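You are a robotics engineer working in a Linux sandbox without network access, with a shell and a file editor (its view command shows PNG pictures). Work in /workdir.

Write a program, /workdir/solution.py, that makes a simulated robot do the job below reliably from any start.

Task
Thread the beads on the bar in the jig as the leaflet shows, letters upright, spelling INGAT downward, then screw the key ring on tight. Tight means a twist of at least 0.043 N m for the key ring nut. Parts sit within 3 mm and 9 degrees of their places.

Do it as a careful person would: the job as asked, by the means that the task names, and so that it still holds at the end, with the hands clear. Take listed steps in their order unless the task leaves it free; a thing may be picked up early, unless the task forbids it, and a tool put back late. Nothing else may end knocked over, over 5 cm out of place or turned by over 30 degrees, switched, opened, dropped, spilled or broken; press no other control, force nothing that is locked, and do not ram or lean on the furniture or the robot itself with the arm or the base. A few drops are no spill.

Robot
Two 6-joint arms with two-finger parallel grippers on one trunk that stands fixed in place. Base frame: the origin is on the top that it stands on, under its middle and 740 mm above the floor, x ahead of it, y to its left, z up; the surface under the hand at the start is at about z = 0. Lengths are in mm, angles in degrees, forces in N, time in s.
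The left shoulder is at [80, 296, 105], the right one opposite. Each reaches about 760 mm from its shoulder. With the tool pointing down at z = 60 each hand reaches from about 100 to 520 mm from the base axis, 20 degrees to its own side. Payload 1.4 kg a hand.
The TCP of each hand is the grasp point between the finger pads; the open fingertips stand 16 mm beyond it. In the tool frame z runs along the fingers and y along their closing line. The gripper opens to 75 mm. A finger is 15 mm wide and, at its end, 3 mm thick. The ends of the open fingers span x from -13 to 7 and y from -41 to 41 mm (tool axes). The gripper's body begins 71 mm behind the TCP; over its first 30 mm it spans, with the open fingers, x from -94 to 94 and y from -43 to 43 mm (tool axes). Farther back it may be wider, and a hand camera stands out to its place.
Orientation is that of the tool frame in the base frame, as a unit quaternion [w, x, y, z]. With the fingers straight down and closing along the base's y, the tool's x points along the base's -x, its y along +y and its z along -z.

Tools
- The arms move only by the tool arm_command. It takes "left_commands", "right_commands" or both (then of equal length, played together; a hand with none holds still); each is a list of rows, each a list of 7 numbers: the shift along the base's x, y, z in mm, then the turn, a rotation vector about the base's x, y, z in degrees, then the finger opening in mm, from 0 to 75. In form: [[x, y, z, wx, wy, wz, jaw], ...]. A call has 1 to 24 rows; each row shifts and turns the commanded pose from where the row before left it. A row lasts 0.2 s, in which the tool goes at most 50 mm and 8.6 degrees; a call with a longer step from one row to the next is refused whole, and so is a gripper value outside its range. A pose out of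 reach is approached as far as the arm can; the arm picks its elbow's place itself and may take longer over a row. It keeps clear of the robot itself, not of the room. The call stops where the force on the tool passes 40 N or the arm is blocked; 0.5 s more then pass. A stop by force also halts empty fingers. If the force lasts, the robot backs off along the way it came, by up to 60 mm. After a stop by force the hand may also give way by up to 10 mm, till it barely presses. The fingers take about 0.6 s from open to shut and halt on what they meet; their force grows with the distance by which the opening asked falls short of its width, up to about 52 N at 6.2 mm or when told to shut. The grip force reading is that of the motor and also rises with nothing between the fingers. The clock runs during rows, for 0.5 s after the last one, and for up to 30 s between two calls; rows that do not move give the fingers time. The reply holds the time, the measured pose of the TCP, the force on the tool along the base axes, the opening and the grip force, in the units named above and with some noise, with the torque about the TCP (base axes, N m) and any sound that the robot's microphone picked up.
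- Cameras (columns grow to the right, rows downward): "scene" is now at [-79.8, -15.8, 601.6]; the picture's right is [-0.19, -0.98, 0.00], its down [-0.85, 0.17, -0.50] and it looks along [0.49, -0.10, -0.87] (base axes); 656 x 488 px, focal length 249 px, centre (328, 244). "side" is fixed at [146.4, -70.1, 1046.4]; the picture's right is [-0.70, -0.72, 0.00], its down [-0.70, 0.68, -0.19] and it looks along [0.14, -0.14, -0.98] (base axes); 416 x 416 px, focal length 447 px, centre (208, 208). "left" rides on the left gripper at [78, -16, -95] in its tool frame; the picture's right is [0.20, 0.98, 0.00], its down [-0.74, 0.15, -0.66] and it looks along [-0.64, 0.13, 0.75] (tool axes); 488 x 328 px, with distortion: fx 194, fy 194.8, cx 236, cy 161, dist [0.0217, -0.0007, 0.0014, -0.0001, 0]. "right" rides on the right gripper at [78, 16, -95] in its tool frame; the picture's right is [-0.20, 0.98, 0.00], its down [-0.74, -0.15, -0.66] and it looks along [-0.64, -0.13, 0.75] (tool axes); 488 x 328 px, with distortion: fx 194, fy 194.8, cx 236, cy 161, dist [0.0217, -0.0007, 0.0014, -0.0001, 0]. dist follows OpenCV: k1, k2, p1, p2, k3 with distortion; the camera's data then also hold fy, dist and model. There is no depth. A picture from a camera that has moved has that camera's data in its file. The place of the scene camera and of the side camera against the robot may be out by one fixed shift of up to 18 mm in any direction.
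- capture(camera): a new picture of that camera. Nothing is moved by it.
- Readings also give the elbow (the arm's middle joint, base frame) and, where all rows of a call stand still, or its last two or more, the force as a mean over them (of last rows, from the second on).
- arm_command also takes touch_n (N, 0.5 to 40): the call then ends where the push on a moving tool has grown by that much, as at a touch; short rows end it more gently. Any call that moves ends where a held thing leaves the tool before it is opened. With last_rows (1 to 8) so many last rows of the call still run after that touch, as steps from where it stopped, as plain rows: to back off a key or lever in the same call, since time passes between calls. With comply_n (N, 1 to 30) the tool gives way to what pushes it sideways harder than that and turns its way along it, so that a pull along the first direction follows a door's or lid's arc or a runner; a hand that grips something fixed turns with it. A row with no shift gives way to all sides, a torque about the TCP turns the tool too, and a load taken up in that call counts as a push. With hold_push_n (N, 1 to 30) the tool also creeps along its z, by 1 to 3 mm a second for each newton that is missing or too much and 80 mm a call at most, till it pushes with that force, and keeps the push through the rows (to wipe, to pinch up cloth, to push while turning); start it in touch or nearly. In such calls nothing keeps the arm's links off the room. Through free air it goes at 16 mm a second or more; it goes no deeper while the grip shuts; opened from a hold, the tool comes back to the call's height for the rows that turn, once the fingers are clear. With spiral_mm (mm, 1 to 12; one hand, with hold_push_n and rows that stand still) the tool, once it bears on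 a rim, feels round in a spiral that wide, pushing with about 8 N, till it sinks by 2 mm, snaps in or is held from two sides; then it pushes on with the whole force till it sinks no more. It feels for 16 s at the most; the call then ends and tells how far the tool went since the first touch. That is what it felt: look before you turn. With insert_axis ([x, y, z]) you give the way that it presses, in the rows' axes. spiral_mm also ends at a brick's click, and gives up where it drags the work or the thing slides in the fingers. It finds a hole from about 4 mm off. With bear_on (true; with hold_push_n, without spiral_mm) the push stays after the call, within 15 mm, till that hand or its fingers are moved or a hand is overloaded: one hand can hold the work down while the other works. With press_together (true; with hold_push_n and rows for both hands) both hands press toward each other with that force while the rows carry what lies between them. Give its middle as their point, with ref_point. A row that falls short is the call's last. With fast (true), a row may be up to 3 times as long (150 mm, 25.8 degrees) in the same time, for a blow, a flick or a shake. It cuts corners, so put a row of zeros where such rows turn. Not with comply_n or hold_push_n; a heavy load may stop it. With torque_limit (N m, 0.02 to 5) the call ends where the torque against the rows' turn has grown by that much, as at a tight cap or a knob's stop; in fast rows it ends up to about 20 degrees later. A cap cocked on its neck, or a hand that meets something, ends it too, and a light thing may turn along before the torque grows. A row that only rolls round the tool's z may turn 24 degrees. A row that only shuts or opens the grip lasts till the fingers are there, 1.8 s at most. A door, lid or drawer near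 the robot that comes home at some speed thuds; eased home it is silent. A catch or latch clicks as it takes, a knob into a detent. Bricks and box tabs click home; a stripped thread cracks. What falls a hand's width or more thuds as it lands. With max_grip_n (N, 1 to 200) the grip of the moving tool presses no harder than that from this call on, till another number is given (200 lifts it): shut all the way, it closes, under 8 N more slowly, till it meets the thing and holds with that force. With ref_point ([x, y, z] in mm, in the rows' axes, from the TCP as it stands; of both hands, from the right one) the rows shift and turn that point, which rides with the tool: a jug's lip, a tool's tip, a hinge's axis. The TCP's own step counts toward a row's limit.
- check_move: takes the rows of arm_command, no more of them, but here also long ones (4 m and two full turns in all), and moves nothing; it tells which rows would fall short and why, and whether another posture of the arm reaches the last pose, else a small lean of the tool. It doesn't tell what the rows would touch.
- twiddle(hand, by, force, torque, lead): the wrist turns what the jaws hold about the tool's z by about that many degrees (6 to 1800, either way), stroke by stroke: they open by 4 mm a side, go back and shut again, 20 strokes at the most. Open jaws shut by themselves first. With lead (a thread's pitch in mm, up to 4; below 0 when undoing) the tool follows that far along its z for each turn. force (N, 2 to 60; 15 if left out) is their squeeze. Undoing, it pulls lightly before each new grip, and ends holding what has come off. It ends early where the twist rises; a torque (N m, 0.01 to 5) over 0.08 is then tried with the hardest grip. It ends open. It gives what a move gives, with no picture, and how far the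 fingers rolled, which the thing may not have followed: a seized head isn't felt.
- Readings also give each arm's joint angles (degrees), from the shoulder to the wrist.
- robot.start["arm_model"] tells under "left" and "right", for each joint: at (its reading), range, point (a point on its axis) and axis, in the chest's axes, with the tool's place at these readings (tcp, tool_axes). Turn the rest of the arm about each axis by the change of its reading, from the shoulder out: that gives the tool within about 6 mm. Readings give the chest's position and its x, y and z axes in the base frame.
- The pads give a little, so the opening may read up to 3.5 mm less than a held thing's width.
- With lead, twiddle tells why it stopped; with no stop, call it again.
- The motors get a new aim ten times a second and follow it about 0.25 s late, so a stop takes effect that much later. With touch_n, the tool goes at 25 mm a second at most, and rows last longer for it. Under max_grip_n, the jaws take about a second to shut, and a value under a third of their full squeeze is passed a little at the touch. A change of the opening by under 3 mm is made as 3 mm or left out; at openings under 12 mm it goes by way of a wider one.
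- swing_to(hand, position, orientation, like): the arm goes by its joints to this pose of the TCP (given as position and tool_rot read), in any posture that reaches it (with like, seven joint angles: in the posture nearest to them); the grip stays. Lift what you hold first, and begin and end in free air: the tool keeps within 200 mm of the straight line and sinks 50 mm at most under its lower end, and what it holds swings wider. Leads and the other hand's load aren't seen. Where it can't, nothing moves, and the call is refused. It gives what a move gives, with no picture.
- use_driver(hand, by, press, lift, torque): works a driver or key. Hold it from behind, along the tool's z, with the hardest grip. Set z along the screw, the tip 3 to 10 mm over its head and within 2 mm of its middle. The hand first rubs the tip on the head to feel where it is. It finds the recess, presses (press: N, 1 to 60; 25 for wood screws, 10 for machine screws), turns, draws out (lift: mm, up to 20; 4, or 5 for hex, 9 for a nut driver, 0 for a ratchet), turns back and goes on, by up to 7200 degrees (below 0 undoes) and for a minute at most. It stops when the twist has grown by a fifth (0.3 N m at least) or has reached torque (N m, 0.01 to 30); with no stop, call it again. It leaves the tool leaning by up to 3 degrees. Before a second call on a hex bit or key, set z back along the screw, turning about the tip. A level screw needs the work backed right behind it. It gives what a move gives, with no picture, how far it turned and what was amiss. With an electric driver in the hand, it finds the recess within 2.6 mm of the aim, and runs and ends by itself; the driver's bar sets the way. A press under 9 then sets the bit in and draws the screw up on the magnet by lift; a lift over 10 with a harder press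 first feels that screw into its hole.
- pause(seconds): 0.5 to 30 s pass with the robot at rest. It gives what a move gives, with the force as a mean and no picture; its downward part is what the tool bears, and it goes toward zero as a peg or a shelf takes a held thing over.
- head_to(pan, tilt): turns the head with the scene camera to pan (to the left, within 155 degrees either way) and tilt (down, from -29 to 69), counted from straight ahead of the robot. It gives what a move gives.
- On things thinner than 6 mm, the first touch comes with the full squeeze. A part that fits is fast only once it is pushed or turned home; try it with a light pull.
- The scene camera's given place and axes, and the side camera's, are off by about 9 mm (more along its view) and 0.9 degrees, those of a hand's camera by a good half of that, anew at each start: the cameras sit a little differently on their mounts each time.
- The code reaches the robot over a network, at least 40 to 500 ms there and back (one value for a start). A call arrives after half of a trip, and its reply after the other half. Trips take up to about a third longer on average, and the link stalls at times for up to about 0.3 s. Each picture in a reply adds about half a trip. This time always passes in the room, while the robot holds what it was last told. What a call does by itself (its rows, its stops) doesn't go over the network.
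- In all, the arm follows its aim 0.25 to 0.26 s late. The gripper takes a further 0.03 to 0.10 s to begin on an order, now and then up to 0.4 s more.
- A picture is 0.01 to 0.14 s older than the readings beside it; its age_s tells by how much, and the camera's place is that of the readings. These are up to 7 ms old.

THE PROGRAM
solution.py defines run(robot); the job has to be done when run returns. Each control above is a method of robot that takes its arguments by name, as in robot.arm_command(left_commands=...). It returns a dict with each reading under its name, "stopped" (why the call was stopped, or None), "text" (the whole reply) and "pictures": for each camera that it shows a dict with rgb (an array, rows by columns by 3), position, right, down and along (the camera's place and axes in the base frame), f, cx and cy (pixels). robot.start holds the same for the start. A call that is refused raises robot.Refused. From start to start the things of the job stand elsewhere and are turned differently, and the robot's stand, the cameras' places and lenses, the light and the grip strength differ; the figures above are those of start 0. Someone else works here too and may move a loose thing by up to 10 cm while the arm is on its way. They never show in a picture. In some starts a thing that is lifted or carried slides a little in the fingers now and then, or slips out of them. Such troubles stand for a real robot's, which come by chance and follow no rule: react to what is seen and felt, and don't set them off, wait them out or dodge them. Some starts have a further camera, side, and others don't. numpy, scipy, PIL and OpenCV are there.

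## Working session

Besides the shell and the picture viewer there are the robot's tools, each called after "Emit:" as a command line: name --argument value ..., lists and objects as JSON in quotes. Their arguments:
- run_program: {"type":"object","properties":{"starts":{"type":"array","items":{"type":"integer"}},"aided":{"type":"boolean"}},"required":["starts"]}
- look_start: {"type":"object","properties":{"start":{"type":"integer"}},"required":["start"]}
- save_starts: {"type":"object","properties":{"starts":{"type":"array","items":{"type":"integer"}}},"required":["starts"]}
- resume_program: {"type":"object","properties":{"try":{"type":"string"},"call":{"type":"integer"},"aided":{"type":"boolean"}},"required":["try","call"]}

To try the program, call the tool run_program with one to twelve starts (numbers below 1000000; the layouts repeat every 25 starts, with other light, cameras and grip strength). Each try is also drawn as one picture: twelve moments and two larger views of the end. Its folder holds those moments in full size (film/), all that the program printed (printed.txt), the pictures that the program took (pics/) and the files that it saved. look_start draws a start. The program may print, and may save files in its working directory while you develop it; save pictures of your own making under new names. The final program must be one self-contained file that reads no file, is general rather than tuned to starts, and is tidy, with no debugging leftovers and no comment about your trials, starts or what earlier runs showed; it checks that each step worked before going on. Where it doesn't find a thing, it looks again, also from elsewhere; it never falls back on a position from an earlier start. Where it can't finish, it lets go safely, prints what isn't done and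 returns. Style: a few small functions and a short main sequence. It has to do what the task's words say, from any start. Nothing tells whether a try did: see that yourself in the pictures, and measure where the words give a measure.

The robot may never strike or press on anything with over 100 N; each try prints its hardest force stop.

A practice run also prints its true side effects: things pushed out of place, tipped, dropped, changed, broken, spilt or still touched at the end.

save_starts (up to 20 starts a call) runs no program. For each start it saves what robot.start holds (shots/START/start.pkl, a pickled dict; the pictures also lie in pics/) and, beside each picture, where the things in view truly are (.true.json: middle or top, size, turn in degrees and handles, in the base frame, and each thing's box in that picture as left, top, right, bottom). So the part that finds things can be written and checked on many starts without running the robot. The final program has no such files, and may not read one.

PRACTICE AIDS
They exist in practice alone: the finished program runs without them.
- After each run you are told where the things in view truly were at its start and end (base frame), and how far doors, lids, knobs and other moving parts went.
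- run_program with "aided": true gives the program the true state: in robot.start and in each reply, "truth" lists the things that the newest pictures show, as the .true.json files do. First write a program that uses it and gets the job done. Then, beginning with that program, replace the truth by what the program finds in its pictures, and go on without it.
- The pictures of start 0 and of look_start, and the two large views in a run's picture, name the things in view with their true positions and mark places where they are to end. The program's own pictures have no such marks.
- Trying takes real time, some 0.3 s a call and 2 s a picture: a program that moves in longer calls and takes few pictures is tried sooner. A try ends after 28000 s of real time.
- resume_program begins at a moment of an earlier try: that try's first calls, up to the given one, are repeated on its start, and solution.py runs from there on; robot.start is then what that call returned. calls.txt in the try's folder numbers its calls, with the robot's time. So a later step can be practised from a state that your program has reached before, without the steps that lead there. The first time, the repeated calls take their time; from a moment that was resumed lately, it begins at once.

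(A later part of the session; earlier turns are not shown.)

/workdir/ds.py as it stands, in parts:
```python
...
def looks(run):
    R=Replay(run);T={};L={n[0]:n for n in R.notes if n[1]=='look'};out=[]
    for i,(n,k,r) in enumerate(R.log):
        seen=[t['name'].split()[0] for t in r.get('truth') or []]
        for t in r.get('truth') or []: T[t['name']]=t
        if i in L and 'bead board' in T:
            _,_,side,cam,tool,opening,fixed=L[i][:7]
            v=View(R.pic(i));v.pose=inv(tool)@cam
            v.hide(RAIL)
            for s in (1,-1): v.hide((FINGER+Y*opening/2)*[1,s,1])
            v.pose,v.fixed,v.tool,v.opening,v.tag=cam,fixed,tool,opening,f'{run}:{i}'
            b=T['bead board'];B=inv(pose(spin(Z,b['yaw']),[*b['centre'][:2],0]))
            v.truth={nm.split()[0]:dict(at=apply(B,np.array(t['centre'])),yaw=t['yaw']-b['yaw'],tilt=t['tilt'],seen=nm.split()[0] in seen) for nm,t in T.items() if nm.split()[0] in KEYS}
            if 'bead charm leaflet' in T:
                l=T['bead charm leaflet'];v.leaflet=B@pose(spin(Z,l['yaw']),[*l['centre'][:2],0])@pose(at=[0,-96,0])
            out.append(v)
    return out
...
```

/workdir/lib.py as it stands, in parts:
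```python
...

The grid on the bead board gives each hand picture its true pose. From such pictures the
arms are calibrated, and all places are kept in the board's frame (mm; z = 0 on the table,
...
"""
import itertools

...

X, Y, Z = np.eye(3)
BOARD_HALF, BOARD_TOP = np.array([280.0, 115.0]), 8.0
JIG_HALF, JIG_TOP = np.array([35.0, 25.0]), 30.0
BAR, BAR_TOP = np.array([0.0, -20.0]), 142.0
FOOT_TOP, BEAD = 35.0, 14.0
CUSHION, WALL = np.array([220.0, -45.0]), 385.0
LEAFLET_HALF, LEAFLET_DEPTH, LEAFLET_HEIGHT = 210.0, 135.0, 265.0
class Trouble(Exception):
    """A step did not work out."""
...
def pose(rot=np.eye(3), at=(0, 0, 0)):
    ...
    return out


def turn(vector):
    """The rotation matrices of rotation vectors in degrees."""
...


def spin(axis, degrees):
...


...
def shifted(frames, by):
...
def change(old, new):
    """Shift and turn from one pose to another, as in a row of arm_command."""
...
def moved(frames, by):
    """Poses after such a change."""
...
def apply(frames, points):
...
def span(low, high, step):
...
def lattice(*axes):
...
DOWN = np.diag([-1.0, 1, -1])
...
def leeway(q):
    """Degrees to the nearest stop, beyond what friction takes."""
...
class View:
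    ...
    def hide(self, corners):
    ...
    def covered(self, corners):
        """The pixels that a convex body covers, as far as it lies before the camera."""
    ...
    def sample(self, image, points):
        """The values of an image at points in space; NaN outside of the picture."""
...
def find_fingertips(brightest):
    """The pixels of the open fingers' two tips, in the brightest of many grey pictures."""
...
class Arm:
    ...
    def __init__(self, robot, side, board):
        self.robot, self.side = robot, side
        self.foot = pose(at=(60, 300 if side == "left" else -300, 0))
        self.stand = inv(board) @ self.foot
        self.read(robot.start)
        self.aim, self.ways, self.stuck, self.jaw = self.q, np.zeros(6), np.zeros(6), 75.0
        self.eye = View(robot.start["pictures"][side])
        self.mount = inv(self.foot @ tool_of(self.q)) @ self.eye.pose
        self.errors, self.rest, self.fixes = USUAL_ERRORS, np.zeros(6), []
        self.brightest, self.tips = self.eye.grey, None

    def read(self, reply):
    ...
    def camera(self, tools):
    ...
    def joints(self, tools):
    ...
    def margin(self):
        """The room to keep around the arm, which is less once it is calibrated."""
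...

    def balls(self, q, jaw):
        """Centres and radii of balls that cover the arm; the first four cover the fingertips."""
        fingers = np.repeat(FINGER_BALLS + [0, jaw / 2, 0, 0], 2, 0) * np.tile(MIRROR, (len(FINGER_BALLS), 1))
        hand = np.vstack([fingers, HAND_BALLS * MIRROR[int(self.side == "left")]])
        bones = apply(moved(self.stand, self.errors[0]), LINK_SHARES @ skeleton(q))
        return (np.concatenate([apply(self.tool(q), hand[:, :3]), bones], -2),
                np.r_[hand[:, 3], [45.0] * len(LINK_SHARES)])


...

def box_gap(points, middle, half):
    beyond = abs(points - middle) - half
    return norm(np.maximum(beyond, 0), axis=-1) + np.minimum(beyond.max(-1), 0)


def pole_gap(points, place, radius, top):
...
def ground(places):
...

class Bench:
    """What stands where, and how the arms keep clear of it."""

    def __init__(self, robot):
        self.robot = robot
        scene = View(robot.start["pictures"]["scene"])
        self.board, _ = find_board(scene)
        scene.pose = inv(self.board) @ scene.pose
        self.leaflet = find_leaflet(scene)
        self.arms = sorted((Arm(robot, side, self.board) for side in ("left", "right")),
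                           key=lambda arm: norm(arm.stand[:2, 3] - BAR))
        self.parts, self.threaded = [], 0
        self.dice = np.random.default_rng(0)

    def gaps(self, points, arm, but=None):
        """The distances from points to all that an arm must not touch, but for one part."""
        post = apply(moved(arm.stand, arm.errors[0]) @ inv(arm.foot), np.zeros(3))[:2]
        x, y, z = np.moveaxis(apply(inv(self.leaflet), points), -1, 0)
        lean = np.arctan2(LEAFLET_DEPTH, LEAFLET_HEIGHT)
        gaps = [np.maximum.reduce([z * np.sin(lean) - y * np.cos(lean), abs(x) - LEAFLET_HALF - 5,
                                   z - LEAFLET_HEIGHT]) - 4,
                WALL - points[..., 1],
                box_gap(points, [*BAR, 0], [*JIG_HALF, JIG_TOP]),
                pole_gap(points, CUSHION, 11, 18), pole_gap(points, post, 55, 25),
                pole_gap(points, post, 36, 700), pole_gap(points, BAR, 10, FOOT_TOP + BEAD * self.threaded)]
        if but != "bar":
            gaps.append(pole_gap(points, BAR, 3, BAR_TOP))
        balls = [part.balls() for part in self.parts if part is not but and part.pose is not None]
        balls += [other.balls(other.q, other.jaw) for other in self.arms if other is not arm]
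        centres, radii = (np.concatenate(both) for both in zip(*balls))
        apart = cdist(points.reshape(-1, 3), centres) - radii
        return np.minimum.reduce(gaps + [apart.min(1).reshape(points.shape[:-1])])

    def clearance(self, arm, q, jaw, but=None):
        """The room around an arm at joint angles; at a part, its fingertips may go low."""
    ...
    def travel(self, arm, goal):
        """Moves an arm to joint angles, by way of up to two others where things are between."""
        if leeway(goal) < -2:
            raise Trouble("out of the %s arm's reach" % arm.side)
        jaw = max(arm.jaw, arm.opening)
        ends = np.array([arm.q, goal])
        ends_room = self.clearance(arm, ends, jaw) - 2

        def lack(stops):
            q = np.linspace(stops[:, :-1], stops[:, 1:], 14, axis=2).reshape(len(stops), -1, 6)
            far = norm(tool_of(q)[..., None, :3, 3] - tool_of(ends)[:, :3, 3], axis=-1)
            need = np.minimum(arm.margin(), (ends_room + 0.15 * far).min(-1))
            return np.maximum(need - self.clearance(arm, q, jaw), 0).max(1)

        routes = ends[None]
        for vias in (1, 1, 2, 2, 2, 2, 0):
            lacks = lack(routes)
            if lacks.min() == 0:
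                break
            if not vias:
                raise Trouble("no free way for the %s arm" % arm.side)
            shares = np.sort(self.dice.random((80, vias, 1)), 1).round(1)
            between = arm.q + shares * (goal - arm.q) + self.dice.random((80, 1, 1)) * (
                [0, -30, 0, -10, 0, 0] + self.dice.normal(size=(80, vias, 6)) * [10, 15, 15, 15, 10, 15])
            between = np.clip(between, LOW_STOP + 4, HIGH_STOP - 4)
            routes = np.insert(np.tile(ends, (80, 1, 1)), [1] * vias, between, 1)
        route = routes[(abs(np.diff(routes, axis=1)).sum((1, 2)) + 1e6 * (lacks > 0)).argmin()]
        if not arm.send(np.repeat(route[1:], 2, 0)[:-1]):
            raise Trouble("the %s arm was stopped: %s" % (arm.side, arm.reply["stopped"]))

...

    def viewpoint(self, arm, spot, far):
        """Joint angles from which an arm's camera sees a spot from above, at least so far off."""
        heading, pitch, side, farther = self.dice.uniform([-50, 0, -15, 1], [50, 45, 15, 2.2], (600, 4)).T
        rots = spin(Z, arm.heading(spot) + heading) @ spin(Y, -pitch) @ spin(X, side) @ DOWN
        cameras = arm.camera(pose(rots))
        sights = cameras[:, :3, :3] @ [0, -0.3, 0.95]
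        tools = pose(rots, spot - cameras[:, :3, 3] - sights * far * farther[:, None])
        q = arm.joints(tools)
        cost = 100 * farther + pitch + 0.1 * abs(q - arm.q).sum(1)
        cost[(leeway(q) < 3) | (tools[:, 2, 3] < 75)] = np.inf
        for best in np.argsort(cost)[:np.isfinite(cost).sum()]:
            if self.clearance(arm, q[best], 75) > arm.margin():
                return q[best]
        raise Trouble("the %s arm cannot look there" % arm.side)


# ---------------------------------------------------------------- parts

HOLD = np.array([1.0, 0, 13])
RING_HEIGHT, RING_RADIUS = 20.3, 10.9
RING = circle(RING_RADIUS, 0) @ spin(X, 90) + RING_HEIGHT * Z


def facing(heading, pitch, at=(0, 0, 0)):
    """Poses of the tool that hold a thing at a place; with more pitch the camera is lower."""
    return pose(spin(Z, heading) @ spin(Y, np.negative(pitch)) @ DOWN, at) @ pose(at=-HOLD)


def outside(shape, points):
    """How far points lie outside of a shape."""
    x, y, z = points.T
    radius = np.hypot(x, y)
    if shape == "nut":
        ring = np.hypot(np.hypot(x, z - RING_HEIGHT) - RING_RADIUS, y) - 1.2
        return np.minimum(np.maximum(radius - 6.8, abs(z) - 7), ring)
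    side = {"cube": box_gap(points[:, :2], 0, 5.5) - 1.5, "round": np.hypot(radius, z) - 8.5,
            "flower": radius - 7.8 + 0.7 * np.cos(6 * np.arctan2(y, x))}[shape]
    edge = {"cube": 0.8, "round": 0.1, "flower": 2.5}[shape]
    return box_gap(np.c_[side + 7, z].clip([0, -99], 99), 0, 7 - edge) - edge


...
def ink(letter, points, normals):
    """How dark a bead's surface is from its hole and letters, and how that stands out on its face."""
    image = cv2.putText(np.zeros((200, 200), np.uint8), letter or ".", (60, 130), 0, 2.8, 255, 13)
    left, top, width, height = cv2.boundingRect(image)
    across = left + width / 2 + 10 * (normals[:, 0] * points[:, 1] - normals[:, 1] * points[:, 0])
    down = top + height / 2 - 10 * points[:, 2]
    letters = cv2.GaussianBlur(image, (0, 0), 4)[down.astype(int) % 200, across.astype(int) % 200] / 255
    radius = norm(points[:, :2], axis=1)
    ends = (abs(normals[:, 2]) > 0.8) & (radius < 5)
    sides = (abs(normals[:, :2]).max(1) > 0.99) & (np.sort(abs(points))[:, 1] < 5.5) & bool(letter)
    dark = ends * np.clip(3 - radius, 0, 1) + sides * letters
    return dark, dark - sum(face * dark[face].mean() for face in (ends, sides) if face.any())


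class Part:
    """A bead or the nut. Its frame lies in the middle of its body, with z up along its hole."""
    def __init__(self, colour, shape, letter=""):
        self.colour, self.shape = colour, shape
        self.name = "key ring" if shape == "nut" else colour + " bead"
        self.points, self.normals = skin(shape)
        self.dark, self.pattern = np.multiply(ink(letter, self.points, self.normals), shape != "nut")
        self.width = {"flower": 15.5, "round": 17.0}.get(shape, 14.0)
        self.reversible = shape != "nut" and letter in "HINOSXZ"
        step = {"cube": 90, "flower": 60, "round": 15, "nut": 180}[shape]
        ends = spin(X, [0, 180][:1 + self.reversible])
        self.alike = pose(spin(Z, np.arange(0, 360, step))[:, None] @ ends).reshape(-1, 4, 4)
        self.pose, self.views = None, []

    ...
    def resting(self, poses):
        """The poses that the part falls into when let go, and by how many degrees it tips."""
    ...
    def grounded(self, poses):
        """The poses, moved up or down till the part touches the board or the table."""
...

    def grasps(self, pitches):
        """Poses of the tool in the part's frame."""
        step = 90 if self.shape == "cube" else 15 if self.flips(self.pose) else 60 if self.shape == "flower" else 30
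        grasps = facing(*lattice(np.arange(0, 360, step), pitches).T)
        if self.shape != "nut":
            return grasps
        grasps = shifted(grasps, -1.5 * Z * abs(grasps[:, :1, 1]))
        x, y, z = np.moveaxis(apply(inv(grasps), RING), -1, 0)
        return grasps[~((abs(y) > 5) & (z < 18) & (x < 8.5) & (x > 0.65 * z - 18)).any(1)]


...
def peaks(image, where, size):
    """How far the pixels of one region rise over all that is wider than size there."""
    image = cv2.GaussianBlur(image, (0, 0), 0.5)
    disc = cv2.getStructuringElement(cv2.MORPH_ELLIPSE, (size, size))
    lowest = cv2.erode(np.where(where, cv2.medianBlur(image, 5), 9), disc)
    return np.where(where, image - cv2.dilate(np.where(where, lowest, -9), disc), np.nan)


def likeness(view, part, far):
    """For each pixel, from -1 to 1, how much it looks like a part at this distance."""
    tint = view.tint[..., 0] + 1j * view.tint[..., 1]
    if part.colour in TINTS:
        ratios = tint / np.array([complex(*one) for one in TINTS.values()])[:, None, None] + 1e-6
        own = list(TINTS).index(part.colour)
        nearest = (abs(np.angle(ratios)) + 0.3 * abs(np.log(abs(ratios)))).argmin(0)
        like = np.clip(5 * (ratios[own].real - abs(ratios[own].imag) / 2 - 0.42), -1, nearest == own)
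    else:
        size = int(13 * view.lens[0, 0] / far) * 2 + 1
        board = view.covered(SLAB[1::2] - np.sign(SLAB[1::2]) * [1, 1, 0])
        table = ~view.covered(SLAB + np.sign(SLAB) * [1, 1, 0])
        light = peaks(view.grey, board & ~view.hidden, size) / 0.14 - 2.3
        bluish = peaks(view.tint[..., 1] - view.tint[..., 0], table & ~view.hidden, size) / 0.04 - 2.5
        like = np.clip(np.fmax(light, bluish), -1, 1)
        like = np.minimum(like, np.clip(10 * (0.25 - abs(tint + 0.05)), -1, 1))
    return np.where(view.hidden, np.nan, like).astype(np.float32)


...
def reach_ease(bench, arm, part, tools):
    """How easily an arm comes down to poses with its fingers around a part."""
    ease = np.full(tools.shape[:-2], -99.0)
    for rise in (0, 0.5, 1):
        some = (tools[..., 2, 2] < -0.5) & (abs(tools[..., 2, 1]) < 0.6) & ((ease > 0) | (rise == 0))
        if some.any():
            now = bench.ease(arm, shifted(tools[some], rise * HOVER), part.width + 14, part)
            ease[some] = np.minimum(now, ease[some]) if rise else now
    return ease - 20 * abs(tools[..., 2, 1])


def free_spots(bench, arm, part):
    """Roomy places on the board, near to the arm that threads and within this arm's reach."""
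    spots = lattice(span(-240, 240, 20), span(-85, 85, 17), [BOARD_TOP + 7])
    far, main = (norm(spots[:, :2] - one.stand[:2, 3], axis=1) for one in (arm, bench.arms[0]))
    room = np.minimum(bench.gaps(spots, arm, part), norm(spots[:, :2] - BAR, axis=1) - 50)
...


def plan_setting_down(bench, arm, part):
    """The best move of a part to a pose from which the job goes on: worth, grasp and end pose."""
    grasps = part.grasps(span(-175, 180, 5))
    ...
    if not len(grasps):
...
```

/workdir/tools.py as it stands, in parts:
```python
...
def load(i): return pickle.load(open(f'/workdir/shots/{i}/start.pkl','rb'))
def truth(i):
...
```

View /workdir/tmp/m.png

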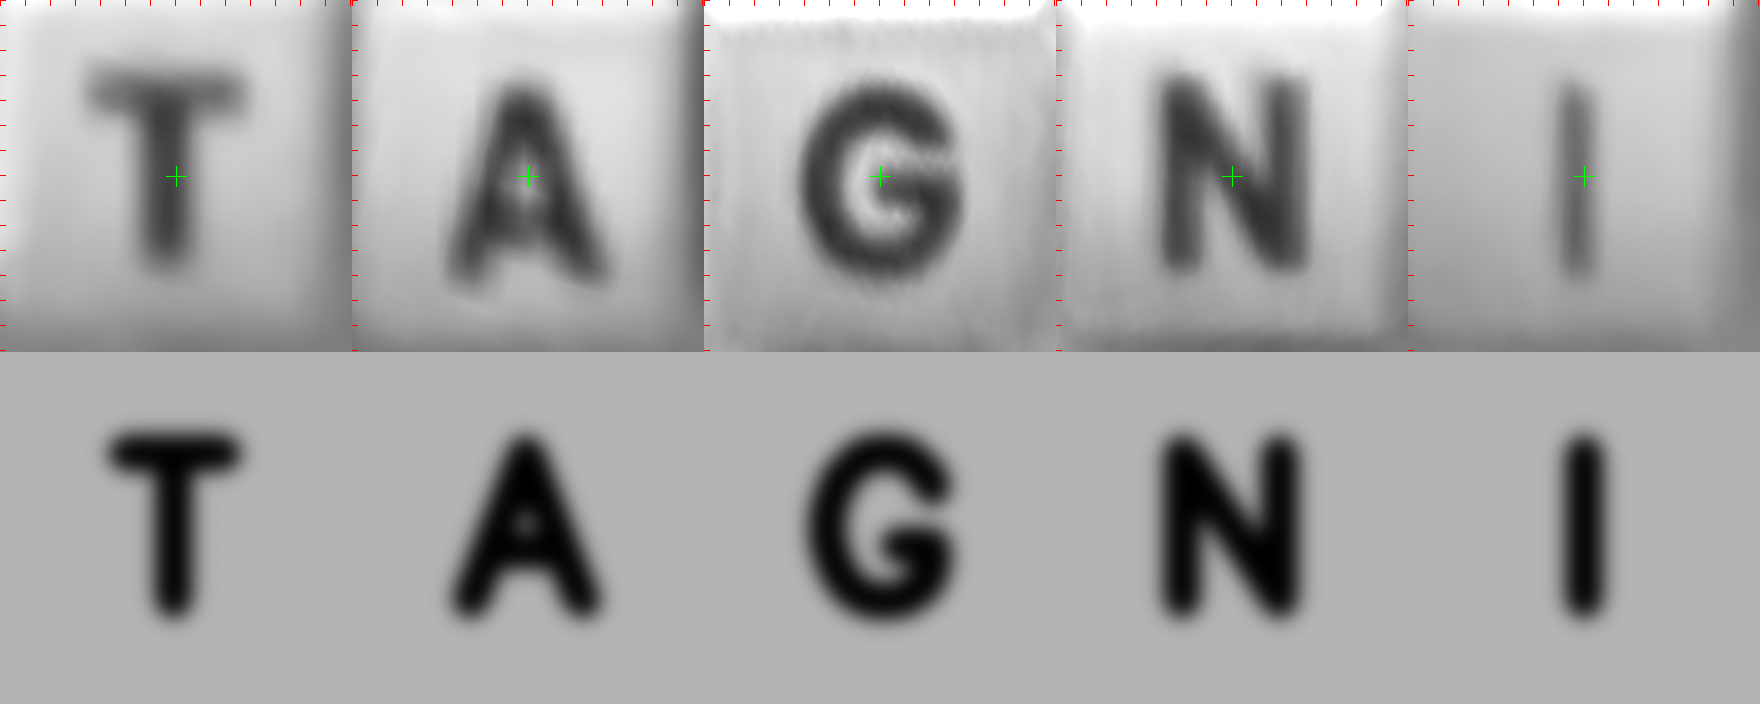

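```bash
cd /workdir && python3 - <<'E'
p='src/50_parts.py';s=open(p).read()
s=s.replace("(60, 130), 0, 2.8, 255, 13)","(60, 130), 0, 3.1, 255, 14)")
s=s.replace('''        self.width = {"flower": 15.5, "round": 17.0}.get(shape, 14.0)''','''        self.width = 17.0 if shape in ("flower", "round") else 14.0''')
s=s.replace("self.pose, self.views = None, []","self.pose, self.sightings = None, []")
a=s.index("    def grasps(")
s=s[:a]+'''    def put(self, found):
        """Takes a pose, flat if it nearly is, and among those that look alike near to the last."""
        rest, tipping = self.resting(found)
        if tipping < (20 if self.shape == "round" else 8):
            found = rest
        poses, last = found @ self.alike, np.eye(4) if self.pose is None else self.pose
        self.pose = poses[((poses * last)[:, :3, :3].sum((1, 2)) + 9 * (poses[:, 2, 2] > -0.7)).argmax()]

    def grasps(self, pitches):
        """Poses of the tool in the part's frame."""
        grasps = facing(*lattice(np.arange(0, 360, 90 if self.shape == "cube" else 15), pitches).T)
        if self.shape == "flower":
            return grasps.reshape(24, -1, 4, 4)[::2].reshape(-1, 4, 4)
        if self.shape != "nut":
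            return grasps
        grasps = shifted(grasps, -1.5 * Z * abs(grasps[:, :1, 1]))
        x, y, z = np.moveaxis(apply(inv(grasps), RING), -1, 0)
        return grasps[~((abs(y) > 5) & (z < 18) & (x < 8.5) & (x > 0.65 * z - 18)).any(1)]


'''
s=s.replace('''        grasps = facing(*lattice(np.arange(0, 360, 90 if self.shape == "cube" else 15), pitches).T)
        if self.shape == "flower":
            return grasps.reshape(24, -1, 4, 4)[::2].reshape(-1, 4, 4)
''','''        step = {"cube": 90, "flower": 30}.get(self.shape, 15)
        grasps = facing(*lattice(np.arange(0, 360, step), pitches).T)
''')
open(p,'w').write(s)
E
cat > src/55_sight.py <<'E'
# ---------------------------------------------------------------- parts in pictures

# Logarithms of red and of blue over green, less those of the board, as real and imaginary part.
TINTS = {"red": 0.84 + 0.15j, "purple": 0.09 + 0.45j, "blue": -0.39 + 0.31j, "green": -0.5 - 0.19j,
         "yellow": 0.06 - 0.82j, "pink": 0.37 + 0.19j, "orange": 0.34 - 0.5j, "teal": -0.83 + 0.06j}
CUBE_FACES = pose(turn([180 * X, 90 * X, -90 * X, 90 * Y, -90 * Y]))


def peaks(image, where, size):
    """How far the pixels of one region rise over all that is wider than size there."""
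    image = cv2.GaussianBlur(image, (0, 0), 0.5)
    disc = cv2.getStructuringElement(cv2.MORPH_ELLIPSE, (size, size))
    lowest = cv2.erode(np.where(where, cv2.medianBlur(image, 5), 9), disc)
    return np.where(where, image - cv2.dilate(np.where(where, lowest, -9), disc), np.nan)


def likeness(view, part, far):
    """For each pixel, from -1 to 1, how much it looks like a part at this distance."""
    if part.colour in TINTS:
        ratio = view.tint / TINTS[part.colour]
        like = np.clip(5 * (ratio.real - abs(ratio.imag) / 2 - 0.42), -1, view.colours == part.colour)
        return np.where(view.hidden, np.maximum(like, 0), like).astype(np.float32)
    size = int(13 * view.lens[0, 0] / far) * 2 + 1
    board = view.covered(block(BOARD_HALF - 1, BOARD_TOP)[1::2]) & ~view.hidden
    table = ~view.covered(block(BOARD_HALF + 1, BOARD_TOP)) & ~view.hidden
    light = peaks(view.grey, board, size) / 0.14 - 2.3
    bluish = peaks(view.tint.imag - view.tint.real, table, size) / 0.04 - 2.5
    plain = 10 * (0.25 - abs(view.tint + 0.05))
    return np.nan_to_num(np.clip(np.minimum(np.fmax(light, bluish), plain), -1, 1)).astype(np.float32)


def sighting(view, part, place):
    """A view, with the images that poses of a part near a place are matched to."""
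    level = np.nan_to_num(view.sample(view.grey, place + lattice(*[[-4, 0, 4]] * 3))).mean()
    return view, np.dstack([likeness(view, part, norm(view.pose[:3, 3] - place)), view.grey - level])


def match(part, poses, sighted):
    """The areas in square millimetres that bear out each pose, less those that speak against it."""
    view, images = sighted
    eyes = apply(inv(poses), view.pose[:3, 3])
    far = norm(eyes, axis=1, keepdims=True)
    areas = np.maximum(eyes / far @ part.normals.T, 0) * np.minimum(150 / far.mean(), 1) ** 2
    like, grey = np.moveaxis(view.sample(images, apply(poses, part.points)), -1, 0)
    return np.nansum(areas * (like * (1 - part.dark) - 4 * part.pattern * grey - 0.5 * part.dark), 1)


def support(part, found, sighted):
    """The share of a part's outline that a picture bears out, less the share that it denies."""
    view, images = sighted
    areas = np.maximum(part.normals @ apply(inv(found), view.pose[:3, 3]), 0) * (1 - part.dark)
    return np.nansum(areas * view.sample(images, apply(found, part.points))[:, 0]) / areas.sum()


def fit(part, place, sightings, dice):
    """The pose on the ground near a place that fits some pictures best."""
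    def worth(tries):
        high = (tries[:, 2, 3] - 6.9) % BOARD_TOP
        strain = 6 * np.minimum(high, 2 * (BOARD_TOP - high))
        return sum(match(part, tries, sighted) - strain for sighted in sightings)

    rots = spin(Z, np.arange(0, 1080, 15))[:, None] @ spin(X, [0, 90])
    rots = np.vstack([rots.reshape(-1, 3, 3), Rotation.random(150, random_state=dice).as_matrix()])
    poses = pose(rots, place + dice.normal(0, 1.5, (len(rots), 3)))
    poses = part.grounded(poses if part.pose is None else np.vstack([poses, [part.pose]]))
    scores = worth(poses)
    for step in np.geomspace(2.5, 0.15, 10):
        if part.shape == "cube" and step < 1.5:
            poses = np.vstack([poses, poses[scores.argmax()] @ CUBE_FACES])
            scores = np.r_[scores, worth(poses[-len(CUBE_FACES):])]
        best = np.argsort(scores)[-int(1 + 8 * step):]
        poses, scores, count = poses[best], scores[best], len(best)
        steps = dice.normal(0, step, (160 // count, count, 6)) * [1, 1, 0, 6, 6, 6]
        tries = part.grounded(moved(poses, steps * (dice.random(steps.shape) < [0.7, 0.7, 0, 0.3, 0.3, 0.6])))
        gains = np.vstack([scores, worth(tries.reshape(-1, 4, 4)).reshape(-1, count)])
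        poses, scores = np.vstack([[poses], tries])[gains.argmax(0), range(count)], gains.max(0)
    return poses[scores.argmax()]


def aligned(part, expected, sighted, doubt):
    """A pose, shifted across the line of sight to where the part shows; it is about doubt mm off."""
    sight = expected[:3, 3] - sighted[0].pose[:3, 3]
    across, shift = np.linalg.svd(sight[None])[2][1:], np.zeros(3)
    for step in (1, 0.2):
        shifts = shift + step * lattice(*[span(-6, 6, 1)] * 2) @ across
        scores = match(part, shifted(expected, shifts), sighted) - 4 * (norm(shifts, axis=1) / doubt) ** 2
        shift = shifts[scores.argmax()]
    return shifted(expected, shift)


def blobs(view, part):
    """The likeliest places on the ground for a part in a view, each with a score."""
    xs, ys = span(-450, 450, 3), span(-300, 240, 3)
    places = lattice(xs, ys, [7])
    places[:, 2] += ground(places)
    like = np.where(view.hidden, -1, likeness(view, part, max(100, 0.9 * view.pose[2, 3])))
    seen = np.nan_to_num(view.sample(like, places), nan=-1).reshape(len(xs), len(ys))
    way = view.pose[:3, 3] - places
    score = cv2.GaussianBlur(seen, (0, 0), 1.4).ravel() + 0.5 * way[:, 2] / norm(way, axis=1) - norm(way, axis=1) / 800
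    found = []
    while len(found) < 3 and score.max() > 0:
        found.append((score.max(), places[score.argmax()], view))
        score[norm(places - found[-1][1], axis=1) < 25] = -1
    return found


E
git mv 2>/dev/null; rm src/60_sight.py; mv src/40_bench.py src/60_bench.py
python3 - <<'E'
p='/workdir/src/60_bench.py';s=open(p).read()
a=s.index("def box_gap");b=s.index("class Bench")
geo=s[a:b]
s=s[:a]+s[b:]
h=open('/workdir/src/00_head.py').read().rstrip('\n')
h+='''


def block(half, top):
    """The corners of a box that stands on the table."""
    return lattice([-1, 1], [-1, 1], [0, 1]) * [*half, top]


'''+geo
open('/workdir/src/00_head.py','w').write(h)
s=s.replace('''        self.parts, self.threaded = [], 0
''','''        self.parts, self.threaded, self.balance = [Part(*one) for one in CHARM + SPARES], 0, 0
''')
s=s.replace('''        post = apply(moved(arm.stand, arm.errors[0]) @ inv(arm.foot), np.zeros(3))[:2]
''','''        post = apply(moved(arm.stand, arm.errors[0]) @ inv(arm.foot), np.zeros(3))[:2]
        other = self.arms[arm is self.arms[0]]
''')
s=s.replace('''pole_gap(points, post, 36, 700), pole_gap(points, BAR, 10, FOOT_TOP + BEAD * self.threaded)]''','''pole_gap(points, post, 36, 700), pole_gap(points, other.stand[:2, 3], 70, 130),
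                pole_gap(points, BAR, 10, FOOT_TOP + BEAD * min(self.threaded, 7))]''')
s=s.replace('''            gaps.append(pole_gap(points, BAR, 3, BAR_TOP))''','''            gaps.append(pole_gap(points, BAR, *((13, KEY_RING_TOP) if self.threaded > 7 else (3, BAR_TOP))))''')
s=s.replace('''        balls += [other.balls(other.q, other.jaw) for other in self.arms if other is not arm]
        centres, radii = (np.concatenate(both) for both in zip(*balls))''','''        centres, radii = (np.concatenate(both) for both in zip(other.balls(other.q, other.jaw), *balls))''')
a=s.index("    def viewpoint")
s=s[:a]+'''    def viewpoint(self, arm, spot, far):
        """Joint angles from which an arm's camera sees a spot from above, at least so far off."""
        heading, pitch, side, farther = self.dice.uniform([-60, 0, -15, 1], [60, 50, 15, 2.2], (800, 4)).T
        rots = spin(Z, arm.heading(spot) + heading) @ spin(Y, -pitch) @ spin(X, side) @ DOWN
        cameras = arm.camera(pose(rots))
        sights = cameras[:, :3, :3] @ [0, -0.3, 0.95]
        q = arm.joints(pose(rots, spot - cameras[:, :3, 3] - sights * far * farther[:, None]))
        blocked = self.gaps(spot - sights[:, None] * span(30, 140, 10)[:, None], arm).min(1) < 9
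        cost = 100 * farther + pitch + 0.1 * abs(q - arm.q).sum(1) + 80 * blocked
        for best in np.argsort(cost):
            if leeway(q[best]) > 3 and self.clearance(arm, q[best], 75) > arm.margin():
                return q[best]
        raise Trouble("the %s arm cannot look there" % arm.side)

    def stand_back(self, arm, spot):
        """Moves an arm to where it is clear of everything, and far from a spot."""
        q = lattice(span(-50, 50, 10), [-5, 15], [65, 80, 95], [80], [0], [0])
        room = self.clearance(arm, q, 75)
        far = norm(arm.balls(q, 75)[0] - spot, axis=-1).min(-1)
        self.travel(arm, q[(np.minimum(far, 350) + 8 * np.minimum(room, 70) - abs(q[:, 0])).argmax()])

    def look(self, arm):
        """A picture by an arm's camera, with its colours, and with what is no ground hidden."""
        view = arm.look()
        view.hide(block(JIG_HALF + 1, JIG_TOP + 1) + [*BAR, 0])
        view.hide(block([9, 9], FOOT_TOP + BEAD * self.threaded) + [*BAR, 0])
        view.hide(apply(self.leaflet, [[x, share * LEAFLET_DEPTH - 3, share * LEAFLET_HEIGHT]
                                       for x in (-LEAFLET_HALF - 5, LEAFLET_HALF + 5) for share in (0, 1)]))
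        red, green, blue = np.moveaxis(cv2.GaussianBlur(np.log(view.rgb + 5), (0, 0), 0.6), -1, 0)
        tint = red - green + 1j * (blue - green)
        board = tint[view.covered(block(BOARD_HALF, BOARD_TOP)[1::2]) & ~view.hidden]
        if view.fixed:
            arm.balance = np.median(board.real) + 1j * np.median(board.imag)
        view.tint = (tint - arm.balance).astype(np.complex64)
        ratios = [view.tint / one + 1e-6 for one in TINTS.values()]
        unlike = [abs(np.angle(ratio)) + 0.3 * abs(np.log(abs(ratio))) for ratio in ratios]
        view.colours = np.array(list(TINTS))[np.argmin(unlike, 0)]
        return view

    def look_at(self, arm, spot, far):
        self.travel(arm, self.viewpoint(arm, np.asarray(spot, float), far))
        return self.look(arm)


'''
s=s.replace(", self.threaded, self.balance = [Part(*one) for one in CHARM + SPARES], 0, 0",", self.threaded = [Part(*one) for one in CHARM + SPARES], 0")
s=s.replace('''        if leeway(goal) < -2:''','''        if leeway(goal) < -3:''')
open(p,'w').write(s)
p='/workdir/src/00_head.py';s=open(p).read()
s=s.replace("FOOT_TOP, BEAD = 35.0, 14.0","FOOT_TOP, BEAD, KEY_RING_TOP = 35.0, 14.0, 178.0")
s=s.replace('''X, Y, Z = np.eye(3)
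''','''# From the bar's foot up, as on the leaflet: colour, shape and letter.
CHARM = [("red", "flower", ""), ("purple", "cube", "T"), ("blue", "cube", "A"), ("green", "cube", "G"),
         ("yellow", "cube", "N"), ("pink", "cube", "I"), ("white", "round", ""), ("steel", "nut", "")]
SPARES = [("orange", "cube", "S"), ("teal", "cube", "E")]

X, Y, Z = np.eye(3)
''')
open(p,'w').write(s)
p='/workdir/src/30_arm.py';s=open(p).read()
s=s.replace("self.brightest, self.tips = self.eye.grey, None","self.brightest, self.tips, self.balance = self.eye.grey, None, 0")
s=s.replace('''    def balls(self, q, jaw):''','''    def holds(self):
        return self.jaw == 0 and self.opening > 8

    def balls(self, q, jaw):''')
open(p,'w').write(s)
E
cat > src/65_find.py <<'E'
# ---------------------------------------------------------------- finding the parts

SURVEY = [(0, -20), (-70, -60), (-220, -60), (-220, 60), (-70, 60), (70, 60), (220, 60), (220, -60), (70, -60)]


def calibrate(bench, arm, spots):
    """Looks at spots on the board, so that the arm learns its errors; gives the views."""
    arm.jaw, views = 75.0, []
    for count, spot in enumerate(spots * 3):
        with suppress(Trouble):
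            views.append(bench.look_at(arm, [*spot, 0], 230 if arm.fixes else 300))
            if count + 1 >= len(spots) and len(arm.fixes) > 3:
                arm.tips = find_fingertips(arm.brightest)
                arm.calibrate()
                return [view for view in views + [bench.look(arm)] if view.fixed]
    raise Trouble("the %s hand's camera does not find the board's grid" % arm.side)


def locate(bench, part, views):
    """Sets a part's pose if it shows in one of the views."""
    rivals = [[*CUSHION, 15]] + [apply(one.pose, Z * height) for one in bench.parts for height in (0, RING_HEIGHT)
                                 if one is not part and one.pose is not None and one.colour not in TINTS]
    found = sorted((blob for view in views for blob in blobs(view, part)), key=lambda blob: -blob[0])
    if part.colour not in TINTS:
        found = [blob for blob in found if norm(rivals - blob[1], axis=1).min() > 13]
    best = 0.3
    for _, place, view in found[:2 if part.colour in TINTS else 8]:
        sighted = sighting(view, part, place)
        guess = fit(part, place, [sighted], bench.dice)
        if support(part, guess, sighted) > best:
            best, part.sightings = support(part, guess, sighted), []
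            part.put(guess)
    return best > 0.3


def survey(bench):
    views = calibrate(bench, bench.arms[0], SURVEY)
    for part in sorted(bench.parts, key=lambda part: part.shape != "nut"):
        locate(bench, part, views)


def examine(bench, part, view):
    """Fits a part's pose to a new view and the earlier ones; tells whether it is still there."""
    sighted = sighting(view, part, part.pose[:3, 3])
    sightings = part.sightings[:1] + [sighted]
    found = fit(part, part.pose[:3, 3], sightings, bench.dice)
    if support(part, found, sighted) < 0.15:
        return False
    part.put(found)
    part.sightings = sightings
    return True


def find(bench, part):
    """Gets a close look at a part, from above; where it is not, searches in ever wider circles."""
    last = np.zeros(3) if part.pose is None else part.pose[:3, 3]
    spots = lattice(span(-360, 360, 120), [-170, -60, 50, 130], [0])
    spots = [last * [1, 1, 0]] + sorted(spots, key=lambda spot: norm(spot - last))
    for spot in spots:
        with suppress(Trouble):
            for _ in range(3):
                if part.pose is None:
                    break
                view, part.sightings = bench.look_at(bench.arms[0], part.pose[:3, 3], 150), []
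                if examine(bench, part, view):
                    return
                part.pose = None
                locate(bench, part, [view])
            part.pose = None
            locate(bench, part, [bench.look_at(bench.arms[0], spot, 250)])
    raise Trouble("the %s is not to be found" % part.name)


E
cat > src/70_plan.py <<'E'
# ---------------------------------------------------------------- planning

NEXT_PITCHES = ([15, 20, 25], [-45, 55], [-135, 140])
HOVER = 40 * Z
PLAY = 13


def reach_ease(bench, arm, part, tools):
    """How easily an arm comes down to poses with its fingers around a part."""
    ease = np.full(tools.shape[:-2], -99.0)
    for rise in (0, 0.5, 1):
        some = (tools[..., 2, 2] < -0.4) & (abs(tools[..., 2, 1]) < 0.6) & ((ease > 0) | (rise == 0))
        if some.any():
            now = bench.ease(arm, shifted(tools[some], rise * HOVER), part.width + PLAY, part)
            ease[some] = np.minimum(now, ease[some]) if rise else now
    return ease - 20 * abs(tools[..., 2, 1])


def plan_threading(bench, arm, part):
    """The best way to take an upright part to the bar: worth, grasp and the pose on the bar's tip."""
    if part.pose[2, 2] < 0.999:
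        return -np.inf, None, None
    grasps = part.grasps(span(20, 25, 5) if part.shape == "nut" else span(10, 35, 5))
    taking = reach_ease(bench, arm, part, part.pose @ grasps)
    step = {"cube": 90, "flower": 60}.get(part.shape, 30)
    ends = pose(spin(Z, np.arange(0, 360, step)), [*BAR, BAR_TOP + 7])
    tools = ends[:, None] @ grasps
    giving = np.minimum(*(bench.ease(arm, shifted(tools, rise * Z), 32, "bar") for rise in (16, -7)))
    ease = np.minimum(taking, giving)
    worth = np.where(ease > 0, ease - 9 * grasps[:, 2, 0] * np.sign(grasps[:, 2, 0]), -np.inf)
    end, grasp = np.unravel_index(worth.argmax(), worth.shape)
    return worth.max(), grasps[grasp], ends[end]


def free_spots(bench, arm, part):
    """Roomy places on the board, near to the arm that threads and within this arm's reach."""
    spots = lattice(span(-240, 240, 20), span(-85, 85, 17), [BOARD_TOP + 7])
    far, main = (norm(spots[:, :2] - one.stand[:2, 3], axis=1) for one in (arm, bench.arms[0]))
    room = np.minimum(bench.gaps(spots, arm, part), norm(spots[:, :2] - BAR, axis=1) - 50)
    worth = np.minimum(room, 45) - 0.1 * abs(main - 320) - 0.2 * np.maximum(far - 400, 0)
    return spots[np.argsort(worth + bench.dice.normal(0, 4, len(spots)))[-14:]]


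def plan_setting_down(bench, arm, part, grasps, taking, flips):
    """The best move of a part to a pose from which the job goes on: worth, grasp and end pose."""
    spots, pitches = free_spots(bench, arm, part), span(-40, 45, 5)
    picked, pitch = lattice(np.flatnonzero(taking > 0), pitches).T
    picked = picked.astype(int)
    rests, tipping = part.resting(facing(0 * pitch, pitch) @ inv(grasps[picked]))
    good = np.flatnonzero((tipping < 16) & (part.flips(rests) <= flips))
    chance = 8.0 ** -part.flips(rests[good])
    tries = bench.dice.choice(good, 1500, p=chance / chance.sum())
    places = bench.dice.choice(spots, len(tries))
    heading = arm.heading(places) + bench.dice.uniform(-115, 115, len(tries))
    grasps = grasps[picked[tries]]
    ends = shifted(part.grounded(facing(heading, pitch[tries], places) @ inv(grasps)), 0.7 * Z)
    ease = np.minimum(taking[picked[tries]], reach_ease(bench, arm, part, ends @ grasps))
    rests = part.resting(ends)[0]
    flips, worth = part.flips(rests), np.full(len(tries), -np.inf)
    for count, pitches in enumerate(NEXT_PITCHES):
        some = np.flatnonzero((flips == count) & (ease > 0))
        some = some[np.argsort(0.2 * tipping[tries[some]] - ease[some])[:40]]
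        if len(some):
            then = reach_ease(bench, bench.arms[0], part, rests[some, None] @ part.grasps(pitches)).max(1)
            gain = ease[some] + then / 2 - 0.2 * tipping[tries[some]] - 30 * count
            worth[some] = np.where(then > 0, gain, -np.inf)
    best = worth.argmax()
    return worth[best], grasps[best], ends[best]


def plan_moving(bench, arm, part):
    """The best way for an arm to take a part from where it is to a better pose on the board."""
    grasps = part.grasps(span(-175, 180, 5))
    grasps = grasps[abs((part.pose @ grasps)[:, 2, 1]) < 0.35]
    raised = inv(part.pose) @ shifted(part.pose @ grasps, 3 * Z)
    taking = reach_ease(bench, arm, part, part.pose @ np.vstack([grasps, raised]))
    taking[len(grasps):] /= 4
    if taking.max() <= 0:
        return -np.inf, None, None
    return plan_setting_down(bench, arm, part, np.vstack([grasps, raised]), taking, part.flips(part.pose))


E
rm src/70_moves.py; sed -i 's/^import itertools/import itertools\nfrom contextlib import suppress/' src/00_head.py; ./mk.sh
cat > t12.py <<'E'
exec(open('lib.py').read())
from tools import *
import os,time,sys
np.set_printoptions(precision=2,suppress=True,linewidth=200)
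for i in sorted(map(int,os.listdir('shots'))):
    if i in(25,26): continue
    class R: start=load(i)
    b=Bench(R);t=truth(i);bb=t['bead board'];B=inv(pose(spin(Z,bb['yaw']),[*bb['centre'][:2],0]))
    for a in b.arms: a.stand=B@a.foot
    l=t['bead charm leaflet'];dl=change(b.leaflet,B@pose(spin(Z,l['yaw']),[*l['centre'][:2],0])@pose(at=[0,-96,0]))
    T={}
    for p in b.parts:
        for n,x in t.items():
            if n.startswith(p.colour if p.shape!='nut' else 'key'):
                P=B@pose(spin(Z,x['yaw'])@spin(X,x['tilt']),x['centre'])@pose(at=-12.6*Z*(p.shape=='nut'));p.put(P);T[p]=x
    out=[];t0=time.time()
    for k,p in enumerate(b.parts[:8]):
        b.threaded=k
        if p.pose is None: continue
        seq=''
        for step in range(5):
            w,G,E=plan_threading(b,b.arms[0],p)
            if w>-np.inf: seq+=f'T{w:.0f}';break
            for a in b.arms:
                q0=b.arms[0].q
                if a is b.arms[1]: b.arms[0].q=np.array([0,-5,65,80,0,0.])
                w,G,E=plan_moving(b,a,p);b.arms[0].q=q0
                if w>-np.inf: break
            else: seq+='FAIL';break
            seq+=f"{'M' if a is b.arms[0] else 'H'}{w:.0f} ";p.put(p.resting(E)[0])
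        if not(seq[0]=='T' and float(seq[1:])>=2): out.append(f'{p.colour}:{seq}')
        p.pose=None
    print(i,out,dl[[0,1,5]].round(),round(time.time()-t0,1))
E
python3 t12.py
```

```text
0 ['white:M9 T6', 'steel:M-18 M10 T4'] [ 5.  0. -0.] 0.7
1 ['green:FAIL', 'white:M-18 M-18 M10 T6', 'steel:M10 T4'] [ 1. -2.  0.] 0.7
2 ['purple:M-19 M10 T6', 'steel:M-18 M10 T4'] [-2. -3. -0.] 0.7
3 ['steel:H-18 M10 T4'] [ 6. -5.  1.] 0.4
4 ['blue:M6 T6', 'steel:M9 T4'] [ 1. -2.  0.] 0.4
5 ['blue:FAIL', 'steel:M-18 M10 T4'] [-1. -4.  1.] 0.4
6 ['purple:M5 T6', 'green:M9 T6', 'steel:M9 T4'] [-2. -2.  1.] 0.6
7 ['steel:M10 T4'] [-1. -4. -0.] 0.3
8 ['blue:M10 T6', 'white:T1'] [-2. -3.  0.] 0.3
9 ['steel:M10 T4'] [-0. -3.  0.] 0.3
10 ['steel:M10 T4'] [-3. -4. -1.] 0.3
12 ['red:M10 T6', 'purple:M6 T6', 'steel:M-18 M10 T4'] [-1. -4. -1.] 0.8
13 ['steel:M-18 M10 T4'] [-4. -4. -0.] 0.5
14 ['green:M-18 M10 T6', 'steel:M-18 M10 T4'] [-1. -3. -0.] 0.8
15 ['steel:M-23 M10 T4'] [-0. -2. -1.] 0.5
16 ['pink:FAIL', 'steel:H10 T4'] [ 2. -3.  0.] 0.3
17 ['steel:M-19 M10 T4'] [-1. -3.  0.] 0.5
19 ['purple:T-3', 'steel:M-18 M10 T4'] [-1. -3. -0.] 0.5
20 ['pink:M-24 M10 T6', 'steel:M10 T4'] [-3. -4. -0.] 0.6
21 ['steel:M10 T4'] [-0. -2. -0.] 0.3
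22 ['steel:FAIL'] [-3. -4. -0.] 0.1
23 ['red:T-1', 'purple:M-18 M10 T6', 'yellow:M-21 M10 T6', 'steel:M-18 M10 T4'] [-1. -2. -0.] 1.1
24 ['purple:T1', 'yellow:T0', 'steel:M10 T4'] [-0. -2.  1.] 0.3
36 ['steel:M10 T4'] [ 0. -4.  0.] 0.3
```

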